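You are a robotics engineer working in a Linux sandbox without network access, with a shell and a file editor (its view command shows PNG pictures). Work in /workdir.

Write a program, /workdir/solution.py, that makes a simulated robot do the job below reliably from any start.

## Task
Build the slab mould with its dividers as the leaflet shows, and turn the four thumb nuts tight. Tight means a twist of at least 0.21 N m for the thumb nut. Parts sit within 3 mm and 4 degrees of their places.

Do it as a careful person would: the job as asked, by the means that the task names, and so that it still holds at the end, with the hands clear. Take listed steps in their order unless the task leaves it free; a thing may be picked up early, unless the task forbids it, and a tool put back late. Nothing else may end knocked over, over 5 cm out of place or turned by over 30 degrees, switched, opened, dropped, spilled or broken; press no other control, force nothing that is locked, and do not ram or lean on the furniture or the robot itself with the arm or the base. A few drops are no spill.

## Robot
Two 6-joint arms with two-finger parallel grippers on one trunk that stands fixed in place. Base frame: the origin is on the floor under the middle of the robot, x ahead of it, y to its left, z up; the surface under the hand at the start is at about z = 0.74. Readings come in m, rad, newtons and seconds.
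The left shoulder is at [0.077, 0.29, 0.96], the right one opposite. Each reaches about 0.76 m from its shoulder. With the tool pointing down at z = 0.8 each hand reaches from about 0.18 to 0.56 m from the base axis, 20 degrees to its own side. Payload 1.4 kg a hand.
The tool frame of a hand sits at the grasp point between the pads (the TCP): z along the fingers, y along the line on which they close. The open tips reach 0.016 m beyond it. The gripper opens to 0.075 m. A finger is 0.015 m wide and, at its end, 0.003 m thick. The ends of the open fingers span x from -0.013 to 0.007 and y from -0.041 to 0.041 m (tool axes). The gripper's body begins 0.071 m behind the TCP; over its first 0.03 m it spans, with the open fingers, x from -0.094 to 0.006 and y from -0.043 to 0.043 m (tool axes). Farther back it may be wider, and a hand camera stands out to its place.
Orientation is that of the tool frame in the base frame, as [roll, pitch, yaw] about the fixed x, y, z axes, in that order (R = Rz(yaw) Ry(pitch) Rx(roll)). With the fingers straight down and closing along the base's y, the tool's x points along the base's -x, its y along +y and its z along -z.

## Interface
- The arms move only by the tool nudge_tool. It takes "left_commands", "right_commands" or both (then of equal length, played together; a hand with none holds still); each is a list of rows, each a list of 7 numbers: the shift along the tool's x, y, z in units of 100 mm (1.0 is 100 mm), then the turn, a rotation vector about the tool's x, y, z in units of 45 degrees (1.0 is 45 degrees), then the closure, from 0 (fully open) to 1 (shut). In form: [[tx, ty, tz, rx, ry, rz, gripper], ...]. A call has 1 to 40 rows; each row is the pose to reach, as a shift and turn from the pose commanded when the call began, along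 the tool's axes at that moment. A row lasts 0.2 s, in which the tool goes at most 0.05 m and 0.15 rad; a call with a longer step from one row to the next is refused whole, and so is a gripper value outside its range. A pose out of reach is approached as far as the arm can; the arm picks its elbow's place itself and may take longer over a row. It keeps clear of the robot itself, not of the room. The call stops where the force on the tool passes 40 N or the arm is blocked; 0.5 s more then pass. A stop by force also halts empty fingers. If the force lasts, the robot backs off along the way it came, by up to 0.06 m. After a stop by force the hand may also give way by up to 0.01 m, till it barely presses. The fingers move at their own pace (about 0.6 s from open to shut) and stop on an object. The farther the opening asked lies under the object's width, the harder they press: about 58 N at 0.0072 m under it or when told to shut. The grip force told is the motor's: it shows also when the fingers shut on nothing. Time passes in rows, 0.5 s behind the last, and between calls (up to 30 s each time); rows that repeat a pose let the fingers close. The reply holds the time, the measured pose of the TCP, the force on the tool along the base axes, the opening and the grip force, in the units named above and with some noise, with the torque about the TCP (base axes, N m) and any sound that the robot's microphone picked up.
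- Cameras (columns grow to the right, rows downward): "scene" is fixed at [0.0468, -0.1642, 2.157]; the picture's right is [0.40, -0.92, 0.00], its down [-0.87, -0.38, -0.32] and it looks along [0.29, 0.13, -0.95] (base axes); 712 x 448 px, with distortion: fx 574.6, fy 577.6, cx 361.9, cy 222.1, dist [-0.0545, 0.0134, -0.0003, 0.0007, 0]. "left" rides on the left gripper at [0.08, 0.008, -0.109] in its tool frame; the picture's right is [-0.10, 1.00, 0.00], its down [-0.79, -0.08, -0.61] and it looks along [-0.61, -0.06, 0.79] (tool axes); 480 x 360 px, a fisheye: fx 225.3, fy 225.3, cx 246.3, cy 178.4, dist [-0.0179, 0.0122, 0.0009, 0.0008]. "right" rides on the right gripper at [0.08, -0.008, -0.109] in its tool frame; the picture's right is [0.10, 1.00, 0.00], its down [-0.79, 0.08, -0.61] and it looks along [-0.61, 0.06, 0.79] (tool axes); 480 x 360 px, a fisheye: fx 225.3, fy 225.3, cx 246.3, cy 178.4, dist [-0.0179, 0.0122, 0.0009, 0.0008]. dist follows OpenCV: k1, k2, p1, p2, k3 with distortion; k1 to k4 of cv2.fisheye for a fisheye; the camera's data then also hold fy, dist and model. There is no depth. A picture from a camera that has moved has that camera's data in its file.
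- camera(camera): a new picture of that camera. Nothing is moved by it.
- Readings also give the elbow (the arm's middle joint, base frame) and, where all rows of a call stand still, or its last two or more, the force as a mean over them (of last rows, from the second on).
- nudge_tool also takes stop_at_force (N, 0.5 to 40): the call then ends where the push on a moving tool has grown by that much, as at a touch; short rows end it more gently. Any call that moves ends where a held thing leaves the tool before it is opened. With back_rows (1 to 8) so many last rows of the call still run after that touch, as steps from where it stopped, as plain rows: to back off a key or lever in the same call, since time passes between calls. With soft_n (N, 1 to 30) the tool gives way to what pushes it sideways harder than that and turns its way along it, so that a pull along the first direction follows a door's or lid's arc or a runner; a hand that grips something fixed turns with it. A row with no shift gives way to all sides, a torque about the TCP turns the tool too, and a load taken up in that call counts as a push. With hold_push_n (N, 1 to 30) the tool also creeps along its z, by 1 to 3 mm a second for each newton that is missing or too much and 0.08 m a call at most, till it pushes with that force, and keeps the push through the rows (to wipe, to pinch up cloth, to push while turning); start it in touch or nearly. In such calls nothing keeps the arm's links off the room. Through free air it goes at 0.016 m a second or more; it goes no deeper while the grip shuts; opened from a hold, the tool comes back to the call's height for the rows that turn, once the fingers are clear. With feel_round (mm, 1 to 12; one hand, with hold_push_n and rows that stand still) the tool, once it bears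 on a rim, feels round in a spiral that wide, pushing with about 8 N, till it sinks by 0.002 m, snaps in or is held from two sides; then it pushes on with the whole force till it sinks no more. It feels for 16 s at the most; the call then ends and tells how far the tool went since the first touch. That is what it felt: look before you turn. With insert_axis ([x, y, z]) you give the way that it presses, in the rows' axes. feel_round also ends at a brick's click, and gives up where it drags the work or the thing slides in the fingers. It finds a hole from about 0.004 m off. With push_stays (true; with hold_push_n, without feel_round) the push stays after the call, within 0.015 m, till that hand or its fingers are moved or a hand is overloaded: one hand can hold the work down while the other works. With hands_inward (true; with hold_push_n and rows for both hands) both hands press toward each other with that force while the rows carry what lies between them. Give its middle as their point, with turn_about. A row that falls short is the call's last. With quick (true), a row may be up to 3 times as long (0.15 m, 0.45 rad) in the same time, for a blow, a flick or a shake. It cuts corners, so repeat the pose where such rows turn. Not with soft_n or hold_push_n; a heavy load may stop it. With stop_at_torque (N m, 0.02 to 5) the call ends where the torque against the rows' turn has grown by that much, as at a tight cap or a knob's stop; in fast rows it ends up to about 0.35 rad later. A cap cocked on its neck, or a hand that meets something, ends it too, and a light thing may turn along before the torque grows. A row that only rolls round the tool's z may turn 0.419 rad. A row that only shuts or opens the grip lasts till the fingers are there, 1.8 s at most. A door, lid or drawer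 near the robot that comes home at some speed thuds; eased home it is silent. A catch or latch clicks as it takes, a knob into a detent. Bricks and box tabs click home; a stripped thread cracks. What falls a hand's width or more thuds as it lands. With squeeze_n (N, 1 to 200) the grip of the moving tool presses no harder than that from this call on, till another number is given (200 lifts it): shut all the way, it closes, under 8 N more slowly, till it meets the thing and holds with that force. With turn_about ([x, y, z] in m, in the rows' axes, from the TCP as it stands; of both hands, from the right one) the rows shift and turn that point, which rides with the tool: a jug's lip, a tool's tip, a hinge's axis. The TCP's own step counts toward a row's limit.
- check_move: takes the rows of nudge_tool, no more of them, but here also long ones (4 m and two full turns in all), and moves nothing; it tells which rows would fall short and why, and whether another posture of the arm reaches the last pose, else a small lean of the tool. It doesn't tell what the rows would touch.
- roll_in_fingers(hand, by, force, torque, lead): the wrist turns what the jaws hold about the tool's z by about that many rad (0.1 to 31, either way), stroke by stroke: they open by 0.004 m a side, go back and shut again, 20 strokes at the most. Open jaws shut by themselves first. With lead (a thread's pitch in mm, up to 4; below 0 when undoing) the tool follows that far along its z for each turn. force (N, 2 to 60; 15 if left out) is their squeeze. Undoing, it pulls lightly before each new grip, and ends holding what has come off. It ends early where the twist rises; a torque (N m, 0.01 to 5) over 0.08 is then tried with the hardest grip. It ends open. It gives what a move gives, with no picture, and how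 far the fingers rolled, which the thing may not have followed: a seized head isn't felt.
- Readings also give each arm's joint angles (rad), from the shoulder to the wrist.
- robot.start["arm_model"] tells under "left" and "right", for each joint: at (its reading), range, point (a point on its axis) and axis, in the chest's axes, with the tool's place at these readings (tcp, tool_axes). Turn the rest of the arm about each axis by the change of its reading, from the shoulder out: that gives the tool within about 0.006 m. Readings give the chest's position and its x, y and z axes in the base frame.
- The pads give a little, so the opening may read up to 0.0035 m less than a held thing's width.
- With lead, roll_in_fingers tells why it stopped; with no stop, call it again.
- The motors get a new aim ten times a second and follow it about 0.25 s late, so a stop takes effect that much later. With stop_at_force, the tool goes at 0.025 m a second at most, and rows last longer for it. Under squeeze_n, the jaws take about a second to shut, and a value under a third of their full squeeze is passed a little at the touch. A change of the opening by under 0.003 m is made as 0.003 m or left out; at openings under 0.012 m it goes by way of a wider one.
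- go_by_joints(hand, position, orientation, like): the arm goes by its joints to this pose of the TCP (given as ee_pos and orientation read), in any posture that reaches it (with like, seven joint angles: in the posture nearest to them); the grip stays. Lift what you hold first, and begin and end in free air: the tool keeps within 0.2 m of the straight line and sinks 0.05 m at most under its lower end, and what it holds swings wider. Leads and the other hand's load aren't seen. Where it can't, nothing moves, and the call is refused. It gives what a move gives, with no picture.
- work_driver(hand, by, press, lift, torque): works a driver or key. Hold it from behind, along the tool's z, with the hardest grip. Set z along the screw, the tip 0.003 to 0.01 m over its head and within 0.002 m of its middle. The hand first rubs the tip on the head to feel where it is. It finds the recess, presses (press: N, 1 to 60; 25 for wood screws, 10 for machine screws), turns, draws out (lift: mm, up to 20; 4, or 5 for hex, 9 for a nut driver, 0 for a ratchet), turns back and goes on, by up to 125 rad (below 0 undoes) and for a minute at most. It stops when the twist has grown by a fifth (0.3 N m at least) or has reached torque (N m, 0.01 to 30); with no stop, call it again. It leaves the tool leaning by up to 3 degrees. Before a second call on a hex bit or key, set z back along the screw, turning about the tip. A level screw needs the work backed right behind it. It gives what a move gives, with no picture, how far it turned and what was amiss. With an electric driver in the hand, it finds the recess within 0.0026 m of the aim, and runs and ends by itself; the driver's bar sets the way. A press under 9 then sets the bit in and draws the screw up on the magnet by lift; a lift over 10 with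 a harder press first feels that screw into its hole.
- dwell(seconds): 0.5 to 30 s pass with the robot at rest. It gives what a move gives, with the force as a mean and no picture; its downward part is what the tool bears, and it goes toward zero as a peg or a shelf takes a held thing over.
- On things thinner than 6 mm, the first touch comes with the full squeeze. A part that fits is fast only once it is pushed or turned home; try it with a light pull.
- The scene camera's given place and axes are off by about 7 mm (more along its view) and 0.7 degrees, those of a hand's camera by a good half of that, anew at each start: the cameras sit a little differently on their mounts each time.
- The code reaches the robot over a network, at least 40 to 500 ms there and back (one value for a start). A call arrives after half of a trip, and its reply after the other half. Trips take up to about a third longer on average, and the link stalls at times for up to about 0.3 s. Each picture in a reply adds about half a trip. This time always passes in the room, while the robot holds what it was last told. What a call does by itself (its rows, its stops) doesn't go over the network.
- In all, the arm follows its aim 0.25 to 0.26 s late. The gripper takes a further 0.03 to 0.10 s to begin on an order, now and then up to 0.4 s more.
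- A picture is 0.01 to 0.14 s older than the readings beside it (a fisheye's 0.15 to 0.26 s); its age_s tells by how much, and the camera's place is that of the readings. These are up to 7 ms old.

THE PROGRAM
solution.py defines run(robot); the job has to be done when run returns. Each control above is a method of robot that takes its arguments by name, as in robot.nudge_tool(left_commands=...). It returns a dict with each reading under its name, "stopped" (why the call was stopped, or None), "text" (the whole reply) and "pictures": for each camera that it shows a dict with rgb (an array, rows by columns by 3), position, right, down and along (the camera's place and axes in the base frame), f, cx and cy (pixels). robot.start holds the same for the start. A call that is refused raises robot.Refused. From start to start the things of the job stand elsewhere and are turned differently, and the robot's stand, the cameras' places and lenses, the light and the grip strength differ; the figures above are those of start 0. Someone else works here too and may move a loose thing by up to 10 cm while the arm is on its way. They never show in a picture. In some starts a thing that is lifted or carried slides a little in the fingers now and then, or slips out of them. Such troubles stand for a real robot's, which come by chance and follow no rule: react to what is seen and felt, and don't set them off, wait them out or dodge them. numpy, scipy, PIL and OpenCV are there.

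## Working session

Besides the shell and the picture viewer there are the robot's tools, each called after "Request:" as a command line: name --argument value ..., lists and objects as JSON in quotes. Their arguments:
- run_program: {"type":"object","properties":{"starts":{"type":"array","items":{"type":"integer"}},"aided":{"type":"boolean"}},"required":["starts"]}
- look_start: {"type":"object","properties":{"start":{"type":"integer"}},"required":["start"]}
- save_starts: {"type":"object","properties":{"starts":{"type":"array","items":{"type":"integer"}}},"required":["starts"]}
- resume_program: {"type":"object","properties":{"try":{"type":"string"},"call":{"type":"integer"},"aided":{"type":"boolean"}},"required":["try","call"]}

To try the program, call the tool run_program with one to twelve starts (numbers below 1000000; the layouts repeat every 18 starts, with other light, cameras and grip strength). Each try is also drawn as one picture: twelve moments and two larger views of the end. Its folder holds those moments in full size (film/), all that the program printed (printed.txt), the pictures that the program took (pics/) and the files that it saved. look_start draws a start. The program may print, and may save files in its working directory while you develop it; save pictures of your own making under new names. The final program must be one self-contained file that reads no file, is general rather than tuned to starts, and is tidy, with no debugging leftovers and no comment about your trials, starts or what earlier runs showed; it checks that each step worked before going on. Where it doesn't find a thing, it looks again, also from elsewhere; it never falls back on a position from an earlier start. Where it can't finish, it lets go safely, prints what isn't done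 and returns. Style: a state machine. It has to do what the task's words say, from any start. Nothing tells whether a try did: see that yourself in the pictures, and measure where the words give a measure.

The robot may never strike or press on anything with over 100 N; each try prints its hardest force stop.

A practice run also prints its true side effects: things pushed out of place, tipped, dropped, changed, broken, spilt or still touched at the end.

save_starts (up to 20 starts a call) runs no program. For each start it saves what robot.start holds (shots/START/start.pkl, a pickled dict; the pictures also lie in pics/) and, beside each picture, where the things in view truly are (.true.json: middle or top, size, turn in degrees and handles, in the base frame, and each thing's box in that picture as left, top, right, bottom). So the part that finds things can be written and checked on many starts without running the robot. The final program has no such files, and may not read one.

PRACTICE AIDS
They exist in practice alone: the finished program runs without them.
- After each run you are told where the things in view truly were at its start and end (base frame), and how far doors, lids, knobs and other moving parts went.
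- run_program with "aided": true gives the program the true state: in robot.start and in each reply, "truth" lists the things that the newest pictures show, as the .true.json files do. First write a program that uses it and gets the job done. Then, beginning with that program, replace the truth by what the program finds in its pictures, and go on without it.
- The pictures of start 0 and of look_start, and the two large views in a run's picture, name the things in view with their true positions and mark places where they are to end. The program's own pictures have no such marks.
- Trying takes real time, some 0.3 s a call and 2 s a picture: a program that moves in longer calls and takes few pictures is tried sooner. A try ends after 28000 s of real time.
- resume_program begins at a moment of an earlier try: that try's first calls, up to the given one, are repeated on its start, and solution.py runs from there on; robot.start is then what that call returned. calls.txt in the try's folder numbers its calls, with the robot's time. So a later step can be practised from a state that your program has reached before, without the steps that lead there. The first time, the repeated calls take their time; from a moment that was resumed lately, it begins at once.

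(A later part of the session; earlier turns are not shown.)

```bash
cd /workdir; cat src/e_arm.py src/f_find.py
```

```text
# ---------------------------------------------------------------- the robot among the things

# An arm's errors: its root, its joints' zeros, their sag per N m, its tool, and what changes with posture.
SLACK = sigma(0.8, 0.2)
ARM_DOUBT = np.concatenate([sigma(4, 0.6), np.full(6, 2.5 * DEG), np.array([0, 0.3, 0.3, 1, 1, 0]) * DEG,
                            sigma(2.5, 0.7), SLACK])
STRIDE, TURN_STRIDE = 0.04, 0.12
GUARD_FORCE = 16
FURNITURE = [Node(frame(), shape=Shape("furniture", boxes=[box])) for box in (
    (-500, 1500, -1500, 1500, 0, TABLE / MM), (-300, 160, -420, 420, 0, 890), (-300, 70, -70, 70, 0, 1500))]


def read_pose(reply, hand):
    return frame(reply[hand + "_ee_pos"], Rotation.from_euler("xyz", reply[hand + "_orientation"]).as_rotvec())


class Arm(Node):
    """As a node, an arm is the true pose of its tool. Postures are joint angles as the motors read them."""

    def __init__(self, hand, reply):
        super().__init__(frame())
        self.hand, self.side = hand, SIDES[hand]
        self.root = frame((0.06, 0.3 * self.side, 0.96))
        self.errors = np.zeros((5, 6))
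        self.aim = read_pose(reply, hand)
        self.mount = inv(self.aim) @ Picture(reply["pictures"][hand]).given
        self.camera = Node(self.mount, self)
        self.lens = Picture(reply["pictures"][hand])
        self.white, self.opening, self.held, self.span = None, WIDEST, None, 0.0
        self.width = reply[hand + "_gripper_width"]
        self.stand(self.aim)

    def stand(self, read):
        self.q = backward(self.root, read)
        self.T = self.frames(self.q)[6]

    def frames(self, q, errors=None):
        root, zero, sag, tool, slack = self.errors if errors is None else errors
        frames = forward(self.root @ untwist(root), q + zero + sag * gravity_load(q))
        frames[..., 6, :, :] = frames[..., 6, :, :] @ untwist(tool) @ untwist(slack)
        return frames

    def posture(self, T):
        root, zero, sag, tool, slack = self.errors
        q = backward(self.root @ untwist(root), T @ inv(untwist(tool) @ untwist(slack))) - zero
        return q - sag * gravity_load(q - sag * gravity_load(q - sag * gravity_load(q)))

    def aimed(self):
        """The posture that the arm was last told to take."""
        return backward(self.root, self.aim)

    def lag(self):
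        """From where the tool is to where it was told to be."""
        return self.frames(self.aimed())[6, :3, 3] - self.T[:3, 3]

    def has_lost(self):
        return self.held is not None and self.width < self.span / 2

    def cloud(self, postures):
        return np.vstack([apply(limb.T, limb.shape.filling(0.04)) for q in postures for limb in self.standing(q)])

    def standing(self, q):
        """The arm's limbs and load as they would be at a posture."""
        frames = self.frames(q)
        load = [Node(frames[6] @ self.held.T, shape=self.held.shape)] if self.held else []
        return [Node(frames[link], shape=shape) for link, shape in [(6, finger_shape(round(self.width / MM)))] + LIMBS] + load

    def sensitivity(self):
        tools = np.array([self.frames(self.q, self.errors + step)[6] for step in np.eye(30).reshape(30, 5, 6) * 1e-6])
        return twist(inv(self.frames(self.q)[6]) @ tools).T / 1e-6

    def correct(self, change, fitted=None):
        self.errors = self.errors + change.reshape(5, 6)
        if fitted is not None:
            self.errors[4] = twist(untwist(self.errors[4]) @ inv(self.frames(self.q)[6]) @ fitted)
        self.T = self.frames(self.q)[6]

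    def pieces(self, for_own_camera):
        """Convex clouds of points that cover what of the arm may get into a picture."""
        fingers = [finger_points(side, self.width, self.width) for side in (-1, 1)]
        pieces = [apply(self.T, points[half]) for points in fingers
                  for half in (points[:, 2] > -0.014, points[:, 2] < -0.013)]
        frames, limbs = self.frames(self.q), list(zip(LIMBS, LIMB_POINTS))
        return pieces + [apply(frames[link], points) for (link, _), points in (limbs[:1] if for_own_camera else limbs)]


def gaps(points, bodies, far=0.06):
    """The distance from each point to the nearest of the bodies."""
    flat = points.reshape(-1, 3)
    gap = np.full(len(flat), far)
    for body in bodies:
        shape, local = body.shape, apply(inv(body.world()), flat)
        near = np.flatnonzero(np.all((local > shape.low - far) & (local < shape.high + far), 1))
        gap[near] = np.minimum(gap[near], box_gap(local[near, None], shape.boxes[:, 0], shape.boxes[:, 1]).min(1))
    return gap.reshape(points.shape[:-1])


class Station:
    """Moves the arms, takes pictures and keeps track of where everything is."""

    def __init__(self, robot):
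        self.robot, self.reply, self.belief = robot, robot.start, Belief()
        self.arms = [Arm(hand, robot.start) for hand in SIDES]
        self.things, self.obstacles, self.missing = [], list(FURNITURE), []
        self.random = np.random.default_rng(0)
        self.scene = Node(Picture(robot.start["pictures"]["scene"]).given)
        self.belief.loosen(self.scene, sigma((8, 8, 15), 0.8))
        for arm in self.arms:
            self.belief.loosen(arm, ARM_DOUBT)
            self.belief.loosen(arm.camera, sigma(3.5, 0.4))

    def other(self, arm):
        return self.arms[arm is self.arms[0]]

    def holder(self):
        return next((arm for arm in self.arms if arm.held), None)

    def family(self, thing):
        return [node for node in self.things if thing in node.chain()]

    # ------------------------------------------------------------ moving

    def take(self, reply):
        self.reply = reply
        for arm in self.arms:
            read = read_pose(reply, arm.hand)
            keep = np.exp(-norm(backward(arm.root, read) - arm.q) / 0.7)
            noise = np.r_[np.zeros(24), SLACK * np.sqrt(1 - keep ** 2)]
            self.belief.loosen(arm, noise, np.r_[np.ones(24), np.full(6, keep)])
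            arm.errors[4] *= keep
            arm.stand(read)
            arm.width = reply[arm.hand + "_gripper_width"]

    def send(self, aims, **options):
        """Plays one row for each of the arms' aims; returns why it was cut short, if it was."""
        rows = {}
        for arm, poses in aims.items():
            steps = twist(inv(arm.aim) @ poses) * np.repeat([10, 4 / np.pi], 3)
            rows[arm.hand + "_commands"] = [step + [1 - arm.opening / WIDEST] for step in steps.tolist()]
        reply = self.robot.nudge_tool(**rows, **options)
        self.take(reply)
        cut = reply["stopped"] or ("out of reach" in reply["text"] and "out of reach")
        for arm, poses in aims.items():
            arm.aim = read_pose(reply, arm.hand) if cut else poses[-1]
        for arm in self.arms:
            if arm.has_lost():
                raise Trouble(f"the {arm.held.shape.name} has slipped out of the {arm.hand} hand")
        if cut and "the other arm" in reply["text"]:
            raise Trouble("the arms are in each other's way")
        return cut

    def follow(self, paths, stride=STRIDE, turn=TURN_STRIDE, rest=1, **options):
        """Takes each arm through its postures, gently starting and ending, at most a stride and a turn in each row."""
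        paths = {arm: np.vstack([arm.aimed(), q]) for arm, q in paths.items()}
        effort, joint_stride = 1e-9, np.maximum(2.5 * stride, 0.05)
        for arm, q in paths.items():
            poses = forward(arm.root, q)[:, 6]
            steps = twist(inv(poses[:-1]) @ poses[1:])
            effort = np.maximum(effort, np.max([norm(steps[:, :3]) / stride, norm(steps[:, 3:]) / turn,
                                                np.abs(np.diff(q[:, :5], axis=0)).max(1) / joint_stride], 0))
        effort, run_up = np.r_[0, np.cumsum(effort)], np.ceil(np.max(stride) / 0.0125)
        for count in itertools.count(1):
            pace = np.minimum(np.minimum(np.arange(1, count + 1), np.arange(count, 0, -1)) / run_up, 1)
            if pace.sum() >= effort[-1]:
                break
        stops = np.cumsum(np.r_[pace, np.zeros(rest)]) * effort[-1] / pace.sum()
        aims = {arm: forward(arm.root, np.stack([np.interp(stops, effort, joint) for joint in q.T], 1))[:, 6]
                for arm, q in paths.items()}
        for first in range(0, len(stops), 40):
            cut = self.send({arm: poses[first:first + 40] for arm, poses in aims.items()}, **options)
            if cut and any(name.startswith("stop_at") for name in options):
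                return cut
            if cut:
                raise Trouble(f"a move was cut short: {cut}")
        return None

    def line(self, arm, *poses):
        """Aims that take the tool along straight lines, with allowance for how far it trails them."""
        corners = [arm.T, *poses]
        q = arm.posture(np.concatenate([between(A, B, np.linspace(0.1, 1, 10)) for A, B in zip(corners, poses)]))
        if leeway(q[-1]) < -0.04:
            raise Trouble("a pose is out of reach")
        return within_limits(within_limits(q) + arm.aimed() - arm.q)

    def straight(self, arm, *poses, stride=0.02, **options):
        return self.follow({arm: self.line(arm, *poses)}, stride, **options)

    def settle(self, arm, T, tolerance=0.7 * MM, tries=3):
        """Moves on until the tool and its load are this near the pose; returns whether its way was free."""
        points = apply(arm.held.T, arm.held.shape.filling(1)) if arm.held else 0.03 * np.eye(3)
        for _ in range(tries):
            miss = apply(arm.T, points) - apply(T, points)
            note("    miss", (miss.mean(0) / MM).round(1), (np.abs(miss).max(0) / MM).round(1), ((arm.aimed() - arm.q) * 1e3).round())  #dbg
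            if norm(miss * [1, 1, 0.5]).max() < tolerance:
                break
            if self.straight(arm, T, stride=0.01, rest=0, stop_at_force=GUARD_FORCE):
                return False
        return True

    def grip(self, arms, opening, squeeze=200):
        for arm in arms:
            arm.opening = opening
        self.send({arm: arm.aim[None] for arm in arms}, squeeze_n=squeeze)

    def relax(self, arms):
        """Takes the strain out of arms that have pushed or pulled."""
        self.follow({arm: arm.q[None] for arm in arms}, rest=0)

    def room(self, arm, q, openings, ignore=(), laden=True, shy=True):
        """For each posture, how much room the arm and its load have beyond a safe margin."""
        frames = arm.frames(q)
        near = np.vstack([finger_points(side, min(openings), max(openings), 4) for side in (-1, 1)])
        margin = np.interp(-near[:, 2], (0, 0.07), (0.0004, 0.004))
        if arm.held and laden:
            near = np.vstack([near, apply(arm.held.T, arm.held.shape.filling(0.012))])
        points = np.concatenate([apply(frames[..., 6, :, :], near)] + [
            apply(frames[..., link, :, :], cloud) for (link, _), cloud in zip(LIMBS, LIMB_POINTS)], -2)
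        margin = np.r_[margin, np.zeros(len(near) - len(margin)), np.full(points.shape[-2] - len(near), 0.006)]
        bodies = [body for body in self.things + self.obstacles if body is not arm.held and body not in ignore]
        room = (gaps(points, bodies) - margin).min(-1)
        other = self.other(arm)
        return np.minimum(room, gaps(points, other.standing(other.q)).min(-1) - 0.02) if shy else room

    def route(self, arm, start, goal):
        """Postures from start to goal, with the arm raised on the way as far as it takes, and the room at each."""
        share = np.linspace(0, 1, 25)
        progress, hump = share ** 2 * (3 - 2 * share), np.sin(np.pi * share) ** 0.8
        best = (-np.inf, None)
        for rise, fold in ((0, 0), (0.1, 0), (0.2, 0.05), (0.3, 0.15), (0.45, 0.35), (0.7, 0.8)):
            q = start + np.outer(progress, goal - start) + np.outer(hump, [0, -rise, fold, 0.7 * (rise - fold), 0, 0])
            q[1:-1] = within_limits(q[1:-1])
            room = self.room(arm, q, (arm.width, max(arm.width, arm.opening)))
            needed = np.minimum(np.minimum(room[0] + 0.03 * progress, room[-1] + 0.03 * progress[::-1]) + 0.006 * hump ** 3, 0.008)
            wanted = np.minimum(np.minimum(room[0] + 0.12 * share, room[-1] + 0.12 * share[::-1]), 0.032)
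            worth = np.min(room - wanted) - 0.01 * rise
            if room[-1] > -0.003 and np.all(room > needed - 0.0015) and worth > best[0]:
                best = (worth, (q, room))
            if room[-1] < -0.003 or best[0] > -0.01 * rise - 0.002:
                break
        return best[1]

    def detour(self, arm, goal):
        """Two routes to the goal, by way of the arm's home or of some posture near either end; or none."""
        ends = np.array([arm.aimed(), goal] * 40)
        stops = np.vstack([self.home(arm), within_limits(ends + self.random.normal(0, 0.25, ends.shape))])
        for stop in stops[self.room(arm, stops, [WIDEST]) > 0.02][:20]:
            last = self.route(arm, stop, goal)
            first = last and self.route(arm, arm.aimed(), stop)
            if first:
                return [first, last]
        return []

    def home(self, arm):
        return arm.posture(planar(0.32, 0.33 * arm.side, 0.99, 0) @ DOWN)

    def make_way(self, arm, *poses):
        """Sends the other arm home if this one would come near it at any of the tool poses."""
        other = self.other(arm)
        if gaps(arm.cloud(arm.posture(np.array(poses))), other.standing(other.q)).min() < 0.055:
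            self.travel(other, self.home(other))

    def rise(self, arm, height, way=Z):
        """Goes straight up, or another way, as far as the arm reaches."""
        poses = slide(way, np.linspace(0, height, 12)) @ arm.T
        spare = leeway(arm.posture(poses))
        self.straight(arm, poses[np.sum(np.cumprod(spare[1:] > min(spare[0], 0) - 0.02))])

    def travel(self, arm, goal, right_of_way=True):
        """Goes through free air, slowly where there is little room; the other arm makes way if it has to."""
        if norm(goal - arm.aimed()) < 0.005:
            return
        direct, other = self.route(arm, arm.aimed(), goal), self.other(arm)
        if not direct and right_of_way:
            with contextlib.suppress(Trouble):
                self.travel(other, self.home(other), False)
            direct = self.route(arm, arm.aimed(), goal)
        legs = [direct] if direct else self.detour(arm, goal)
        if not legs:
            raise Trouble(f"the {arm.hand} arm has no free way")
        for q, room in legs:
            self.follow({arm: q}, np.clip(0.008 + np.convolve(room, np.ones(3) / 3, "same"), 0.012, STRIDE))

    # ------------------------------------------------------------ looking

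    def gauge_camera(self, arm, picture):
        """Finds how the camera sits on the gripper from where it sees the fingers."""
        view = View(picture, arm.camera)
        fingers = [Node(slide(Y, side * arm.width / 2), arm, FINGER_EDGES[side]) for side in (-1, 1)]
        fit = self.belief.fit([(view, finger) for finger in fingers], [], reaches=(16, 12, 8, 5, 3, 2.5))
< truncated lines 290-371 >
...eight in heights]
            sharp = view.picture.f[0] / norm(self.points(0) - view.camera.world()[:3, 3])
            seen = np.all([view.clear(p) for p in pixels], 0) * sharp ** 2
            total = total + seen * np.min([sample(image_of(view.picture), p) for p in pixels], 0)
            weight = weight + seen
        return (total / np.maximum(weight, 1)).astype(np.float32), weight > 0


def stencil(outlines, yaw):
    """Rewards a colour within the outlines and punishes it just round them."""
    half = int(max(norm(outline).max() for outline in outlines) / CELL) + 8
    inside, hull = np.zeros((2, 2 * half + 1, 2 * half + 1), np.uint8)
    corners = [np.round((apply(spin(Z, yaw), outline)[:, 1::-1] / CELL + half) * 8).astype(np.int32) for outline in outlines]
    for points in corners:
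        cv2.fillConvexPoly(inside, cv2.convexHull(points), 1, shift=3)
    cv2.fillConvexPoly(hull, cv2.convexHull(np.vstack(corners)), 1, shift=3)
    away = cv2.distanceTransform(1 - hull, cv2.DIST_L2, 3)
    ring = (away > 1.5) & (away < 6)
    return (inside / inside.sum() - ring / ring.sum()).astype(np.float32)


def likely_places(members, views, area, yaws=None, level=0.0, count=6):
    """Poses at which a rigid group of (shape, pose) best explains the colours in the views."""
    plan, layers = Plan(*area), []
    for colour in {shape.colour for shape, _ in members}:
        outlines = [apply(T, shape.points) for shape, T in members if shape.colour == colour]
        low, high = np.vstack(outlines)[:, 2].min() + level, np.vstack(outlines)[:, 2].max() + level
        like, seen = plan.gather(views, lambda picture: picture.looks(colour), (0.8 * low + 0.2 * high, 0.1 * low + 0.9 * high))
        layers.append((np.where(seen, like, 0.2 if yaws is None else 0.5).astype(np.float32), outlines))
    if yaws is None:
        yaws = [0.0] if members[0][0] is NUT else np.arange(0, 180 * len(layers), 4) * DEG
    scores = np.array([sum(cv2.filter2D(like, -1, stencil(outlines, yaw), borderType=cv2.BORDER_CONSTANT)
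                           for like, outlines in layers) for yaw in yaws]) / len(layers)
    best, places = scores.max(0), []
    while len(places) < count and best.max() > 0.2:
        i, j = np.unravel_index(best.argmax(), best.shape)
        places.append(planar(plan.xs[i], plan.ys[j], TABLE + level, yaws[scores[:, i, j].argmax()]))
        note("  candidate", members[0][0].name, places[-1][:2, 3].round(3), round(yaw_of(places[-1]) / DEG), best.max().round(2))  #dbg
        best[norm(plan.points(0)[..., :2] - places[-1][:2, 3]) < 0.024] = 0
    return places


class Clues:
    """What one view says about a part that may lie anyhow: where its colour shows and no known thing explains it."""

    def __init__(self, view, shape, known):
        self.view, self.shape, self.eye = view, shape, view.camera.world()[:3, 3]
        pixels = np.stack(np.meshgrid(*(np.arange(0, n, 2.0) for n in view.picture.size)), -1)
        depth, which = first_hit(self.eye, apply(view.camera.world(), view.picture.rays(pixels.reshape(-1, 2))), known)
        alike = np.array([thing.shape.colour == shape.colour for thing in known] + [False], np.uint8)
        explained = cv2.dilate(alike[which].reshape(pixels.shape[:2]), np.ones((3, 3), np.uint8))
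        votes = np.minimum(2 * sample(view.picture.looks(shape.colour), pixels) - 0.8, 1.2 * (1 - explained))
        self.votes = (votes * view.clear(pixels)).astype(np.float32)
        self.depth = np.minimum(depth, 9).reshape(pixels.shape[:2]).astype(np.float32)

    def at(self, points):
        pixels = self.view.pixels(points) / 2
        return sample(self.votes, pixels) * (norm(points - self.eye) < sample(self.depth, pixels) + 0.004)

    def merit(self, poses):
        """How much of the colour the part would cover at each pose, less what it would cover of other colours."""
        middles, normals = self.shape.skin
        points = apply(poses, middles)
        facing = np.sum(normals @ np.swapaxes(poses[:, :3, :3], 1, 2) * unit(self.eye - points), -1)
        return np.sum(np.maximum(facing, 0) * self.at(points), 1)


def likely_poses(shape, views, area, known, random, count=4):
    """Poses at which a fallen part best explains the colours in the views, by a random search."""
    clues = [Clues(view, shape, known) for view in views]

    def merit(poses):
        poses = poses @ frame(-shape.middle)
        sunk = np.maximum(-0.001 - gaps(apply(poses, shape.core), known + FURNITURE[:1], 0), 0).mean(1)
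        return sum(each.merit(poses) for each in clues) - 3 * norm(shape.size) * sunk

    plan = Plan(*area, 0.005)
    points = np.concatenate([plan.points(height) for height in np.arange(0.003, 0.1, 0.008)])
    votes = sum(each.at(points) for each in clues).ravel()
    middles = points.reshape(-1, 3)[random.choice(np.argsort(-votes)[:150 if shape is NUT else 600], 3000)]
    yaw, roll = random.uniform(-np.pi, np.pi, (2, len(middles)))
    poses = planar(*middles.T, yaw) @ spin(Y, random.normal(0, 10 * DEG, len(middles))) @ spin(X, roll)
    poses = poses[np.argsort(-merit(poses))[:48]]
    for spread in np.geomspace(1, 0.12, 14):
        steps = random.normal(0, spread * sigma((22, 10, 10), (35, 10, 12)), (len(poses), 20, 6))
        steps *= random.random(steps.shape) < 0.5
        steps[:, 0] = 0
        tried = poses[:, None] @ untwist(steps)
        merits = merit(tried.reshape(-1, 4, 4)).reshape(len(poses), -1)
        poses = tried[np.arange(len(poses)), merits.argmax(1)][np.argsort(-merits.max(1))[:max(len(poses) - 3, 16)]]
    distinct = []
    for T in poses:
        if all(norm((T - other)[:3, 3]) > 0.01 or np.abs(np.sum(T * other, 0)[:3]).min() < 0.95 for other in distinct):
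            distinct.append(T)
    return [T @ frame(-shape.middle) for T in distinct[:count]]


def laid_flat(shape, T):
    """The nearest pose with a face on the table, or None if the part is not near one."""
    k = np.argmax(np.abs(T[2, :3]))
    up = T[:3, k] * np.sign(T[2, k])
    level = spin(unit(np.cross(up, Z)), np.arccos(min(up[2], 1)))
    flat = frame(apply(T, shape.middle)) @ level @ frame(-apply(T, shape.middle)) @ T
    flat = raised(flat, TABLE - apply(flat, shape.filling(1))[:, 2].min())
    return flat if norm(apply(flat, shape.filling(1)) - apply(T, shape.filling(1))).max() < 0.005 else None


def levelled_nut(T, supports):
    """A nut's head looks the same either way up; its height over what is under it tells which way it lies."""
    head = apply(T, NUT_HEAD)
    height = min(first_hit(eye, [eye - Z], supports)[0][0] for eye in head + 0.009 * np.array([X, Y, -X, -Y]))
    return frame(head, X * np.pi * (height < 0.008)) @ frame(-NUT_HEAD)


class Finder(Station):
    """Finds the things of the job."""

    def __init__(self, robot):
        super().__init__(robot)
        self.base, self.patch, self.first_places = None, None, {}

    def kept(self, view):
        """The view, made to last when the arm moves on."""
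        view.camera = self.belief.pin(view.camera)
        return view

    def members(self, thing):
        return [node for node in self.family(thing) if node.shape not in RACK_LOADS] or [thing]

    def overlaps(self, thing):
        family = self.family(thing)
        points = np.vstack([apply(node.world(), node.shape.filling(0.008)) for node in self.members(thing)])
        return np.mean(gaps(points, [node for node in self.things if node not in family]) < -0.002) > 0.1

    def try_places(self, thing, views, guesses, enough):
        """Fits the thing to the views from each (pose, doubt) and keeps the best; returns whether it is good."""
        family, before, best = self.family(thing), thing.T, (0, None, None)
        pairs = [(view, node) for view in views for node in family]
        for number, (thing.T, doubt) in enumerate(guesses, 1):
            self.belief.loosen(thing, doubt, keep=0)
            if not self.overlaps(thing):
                fit = self.belief.fit(pairs, self.things, reaches=(10, 7, 5, 3, 2.5))
                merit = sum(fit.details.values()) * fit.support(*family)
                note("  locate", thing.shape.name, thing.T[:3, 3].round(3), thing.T[2, :3].round(1), round(fit.support(*family), 2), sum(fit.details.values()))  #dbg
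                if fit.support(*family) > 0.45 and merit > best[0]:
                    best = (merit, fit, doubt)
            if best[1] and best[1].support(*family) > enough and number % 2 == 0:
                break
        thing.T = before
        if best[1]:
            self.belief.loosen(thing, best[2], keep=0)
            self.belief.absorb(best[1])
        return best[1] is not None

    def locate(self, thing, views, area=WORK_AREA, anyhow=False):
        """Searches the views for a thing that stands on the table with all that it carries, or that lies anyhow."""
        group = [(node.shape, inv(thing.world()) @ node.world()) for node in self.members(thing)]
        guesses = [(place @ spin(Z, yaw), UNKNOWN_PLACE) for place in likely_places(group, views, area, count=3 if anyhow else 6)
                   for yaw in (0, np.pi)]
        if not anyhow:
            return self.try_places(thing, views, guesses, 0.72)
        shape, known = thing.shape, [other for other in self.things if other is not thing]
        poses = [thing.T] + likely_poses(shape, views, area, known, self.random)
        guesses += [(pose @ shape.turned(X, roll), UNKNOWN_POSE) for pose in poses for roll in (0, np.pi)]
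        if not self.try_places(thing, views, guesses, 1):
            return False
        if thing.T[2, 2] < 0 and shape in (END_WALL, SIDE_WALL, BAR):
            thing.T = thing.T @ shape.turned(Y, np.pi)
        if shape is NUT and abs(thing.T[2, 2]) > 0.85:
            thing.T = levelled_nut(thing.T, known + FURNITURE[:1])
        flat = laid_flat(shape, thing.T)
        thing.T = thing.T if flat is None else flat
        self.belief.loosen(thing, self.lying_doubt(thing) + sigma(0.1, 0.1), keep=0)
        return True

    def lying_doubt(self, thing):
        """How a thing that rests on something may have shifted."""
        return sigma(1.2, 1.2) if laid_flat(thing.shape, thing.T) is None else as_seen_from(thing.T, LYING_DOUBT)

    def add(self, shape):
        """A new thing, as yet nowhere, with its load if it is a rack."""
        thing = Node(frame(), shape=shape)
        self.things.append(thing)
        for part, y in RACK_LOADS.get(shape, ()):
            self.things.append(Node(frame((0, y * MM, 6 * MM)), thing, part))
            self.belief.loosen(self.things[-1], IN_RACK, keep=0)
        return thing

    def find_base(self, views):
        """Finds the base, and by it the true places of the cameras."""
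        places = likely_places([(BASE, frame())], views, WORK_AREA)
        if not places:
            raise Trouble("the base is not in sight")
        base = self.add(BASE)
        base.T = places[0]
        self.belief.loosen(base, sigma((30, 30, 0.05), (0.05, 0.05, 5)), keep=0)
        used = []
        for view in sorted(views, key=lambda view: -view.clear(view.pixels(apply(base.T, BASE.points))).mean()):
            yaws = yaw_of(base.T) + np.arange(-8, 9, 2) * DEG
            for place in likely_places([(BASE, frame())], [view], around(base, 0.24), yaws, count=2):
                fit = self.belief.fit([(view, base)], [base], reaches=(16, 12, 8, 5, 3, 2.5), guess={base: place})
                note("  base", round(fit.support(base), 2), fit.expected[base], round(fit.surprise, 1))  #dbg
                if fit.support(base) > 0.55 and fit.surprise < 6:
                    self.belief.absorb(fit)
                    used.append(view)
                    break
        return base, used

    def take_stock(self, views):
        """Finds all things of the job in views whose cameras are as yet only roughly known."""
        self.things, doubt = [], self.belief.covariance.copy()
        self.base, views = self.find_base(views)
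        for shape in (LONG_RACK, SHORT_RACK, END_WALL, END_WALL, BAR, BAR, NUT, NUT, NUT, NUT):
            if not self.locate(self.add(shape), views):
                raise Trouble(f"a {shape.name} is not in sight")
        self.belief.covariance[:len(doubt), :len(doubt)] = doubt
        for thing in self.things:
            self.belief.loosen(thing, IN_RACK if thing.parent else UNKNOWN_PLACE, keep=0)
        self.observe(views, within=3, reaches=(5, 4, 3, 3, 2.5, 2.5))
        for thing in self.things:
            self.belief.loosen(thing, sigma(0, 0) if thing.parent else LYING_DOUBT)
        self.first_places = {thing: thing.world() for thing in self.things}
        self.map_table(views)

    def map_table(self, views):
        """Notes the patch of table that the kit covers, the leaflet behind the bars and whatever else stands about."""
        corners = np.vstack([apply(thing.world(), thing.shape.filling(1)) for thing in self.things])[:, :2]
        self.patch = corners.min(0), corners.max(0)
        x, y = max((thing.T[0, 3], thing.T[1, 3]) for thing in self.things if thing.shape is BAR)
        leaflet = Node(frame((x + 0.028, y, TABLE), (0, 12 * DEG, 0)), shape=Shape("leaflet", boxes=[(0, 99, -225, 225, 0, 330)]))
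        self.obstacles = FURNITURE + [leaflet]
        plan = Plan(self.patch[0][0], x + 0.05, self.patch[0][1] - 0.2, self.patch[1][1] + 0.2, 0.004)
        floor = plan.points(0.012).reshape(-1, 3)
        strange = self.coloured(floor, views, 0.6) & (gaps(floor, self.things + [leaflet]) > 0.02)
        labels, number = ndimage.label(ndimage.binary_opening(strange.reshape(len(plan.xs), -1), np.ones((3, 3))))
        self.obstacles += [self.clutter(floor[labels.ravel() == label + 1], views) for label in range(number)]

    def coloured(self, points, views, majority):
        """Whether the views agree that something other than the table or the kit is at each point."""
        votes = count = 0
        for view in views:
            pixels = view.pixels(points)
            seen = view.clear(pixels) & (first_hit(view.camera.world()[:3, 3], points, self.things)[0] > 1.1)
            votes, count = votes + seen * sample(view.picture.looks("any"), pixels), count + seen
        return votes > np.maximum(majority * count, 1.1)

    def clutter(self, spot, views):
        """A box round a strange thing. It ends where the views cease to agree; a slim thing may have a pale cap."""
        (x, y), (a, b), angle = cv2.minAreaRect((spot[:, :2] / MM).astype(np.float32))
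        height = 12
        while height < 150 and self.coloured(spot + Z * (height - 8) * MM, views, 0.8).mean() > 0.7:
            height += 4
        note("clutter", round(x), round(y), round(a), round(b), height)  #dbg
        height = height + 4 if min(a, b) > 30 else max(height + 30, 70)
        shape = Shape("clutter", boxes=[(-a / 2 - 5, a / 2 + 5, -b / 2 - 5, b / 2 + 5, 0, height)])
        return Node(planar(x * MM, y * MM, TABLE, angle * DEG), shape=shape)
```

```bash
cd /workdir; sed -n 283,345p src/e_arm.py; sed -n 1,34p src/f_find.py
```

```text
    # ------------------------------------------------------------ looking

    def gauge_camera(self, arm, picture):
        """Finds how the camera sits on the gripper from where it sees the fingers."""
        view = View(picture, arm.camera)
        fingers = [Node(slide(Y, side * arm.width / 2), arm, FINGER_EDGES[side]) for side in (-1, 1)]
        fit = self.belief.fit([(view, finger) for finger in fingers], [], reaches=(16, 12, 8, 5, 3, 2.5))
        note("fingers", arm.hand, round(fit.support(*fingers), 2), (twist(inv(arm.mount) @ fit.after[-1]) / sigma(1, 1)).round(2))  #dbg
        if fit.support(*fingers) > 0.5:
            self.belief.absorb(fit)

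    def photograph(self, arm=None, gauge=False):
        """A view from the arm's camera, or from the scene camera."""
        name = arm.hand if arm else "scene"
        picture = Picture(self.robot.camera(camera=name)["pictures"][name], arm.white if arm else None)
        if arm and arm.white is None:
            arm.white = picture.white
        if gauge:
            self.gauge_camera(arm, picture)
        pieces = [piece for each in self.arms for piece in each.pieces(each is arm)]
        return View(picture, arm.camera if arm else self.scene, pieces)

    def presence(self, thing, views):
        """How far the views show the thing's colour where it should be, from 0 to 1; 1 if they show too little."""
        points, likes = apply(thing.world(), thing.shape.core), []
        for view in views:
            pixels = view.pixels(points)
            seen = first_hit(view.camera.world()[:3, 3], points, self.things)[1] == self.things.index(thing)
            likes += list(sample(view.picture.looks(thing.shape.colour), pixels[seen & view.clear(pixels)]))
        return np.mean(likes) if len(likes) > len(points) / 3 else 1.0

    def observe(self, views, within=0.45, skip=(), reaches=NEAR_SEARCH):
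        """Updates all that the views show and returns it; things that are not where they were are noted as missing."""
        pairs = [(view, thing) for view in views for thing in self.things
                 if thing not in skip and norm(thing.world()[:3, 3] - view.camera.world()[:3, 3]) < within
                 and view.clear(view.pixels(apply(thing.world(), thing.shape.points[::7]))).any()]
        while pairs:
            fit = self.belief.fit(pairs, self.things, reaches=reaches)
            if fit.support(*fit.found) < 0.5 and reaches is NEAR_SEARCH:
                note("  relocalising", round(fit.support(*fit.found), 2))  #dbg
                reaches = WIDE_SEARCH
                for arm in {view.camera.parent for view in views} - {None}:
                    self.belief.loosen(arm, np.r_[np.zeros(24), 5 * SLACK])
                continue
            note("fit", round(fit.surprise, 1), " ".join(f"{t.shape.name[:5]}:{fit.support(t):.2f}/{n}" for t, n in fit.expected.items() if n and (fit.support(t) < 0.8 or t.parent in self.arms)))  #dbg
            show(views, fit)  #dbg
            poor = [thing for thing, count in fit.expected.items() if count >= 12 and fit.support(thing) < 0.4]
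            if not poor:
                self.belief.absorb(fit)
                seen = [thing for thing, count in fit.found.items() if count >= 6]
                self.missing = [thing for thing in self.missing if not any(thing in node.chain() for node in seen)]
                return seen
            note("  poor", [(t.shape.name, round(float(self.presence(t, views)), 2)) for t in poor])  #dbg
            self.missing += [thing for thing in poor if thing not in self.missing and thing.shape not in RACK_LOADS
                             and self.presence(thing, views) < 0.45]
            pairs = [pair for pair in pairs if pair[1] not in poor]
        return []

    def look(self, *arms, **options):
        return self.observe([self.photograph(arm) for arm in arms], **options)
# ---------------------------------------------------------------- finding things

CELL = 0.002
WORK_AREA = (0.16, 0.93, -0.62, 0.56)
UNKNOWN_PLACE = sigma((15, 15, 0.05), (0.03, 0.03, 4))
UNKNOWN_POSE = sigma(6, 7)
LYING_DOUBT = sigma((1.5, 1.5, 0), (0, 0, 0.6))
IN_RACK = sigma((1.5, 0.7, 0.1), (1.5, 0.05, 0.6))


def around(thing, reach):
    x, y = thing.world()[:2, 3]
    return x - reach, x + reach, y - reach, y + reach


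class Plan:
    """The table from above, as a grid."""

    def __init__(self, x0, x1, y0, y1, cell=CELL):
        self.xs, self.ys = np.arange(x0, x1, cell), np.arange(y0, y1, cell)

    def points(self, height):
        return np.stack(np.broadcast_arrays(self.xs[:, None], self.ys, TABLE + height), -1)

    def gather(self, views, image_of, heights):
        """The mean over the views of the least value along each cell's upright, and where any view sees it."""
        total = weight = 0
        for view in views:
            pixels = [view.pixels(self.points(height)) for height in heights]
            sharp = view.picture.f[0] / norm(self.points(0) - view.camera.world()[:3, 3])
            seen = np.all([view.clear(p) for p in pixels], 0) * sharp ** 2
            total = total + seen * np.min([sample(image_of(view.picture), p) for p in pixels], 0)
            weight = weight + seen
        return (total / np.maximum(weight, 1)).astype(np.float32), weight > 0
```

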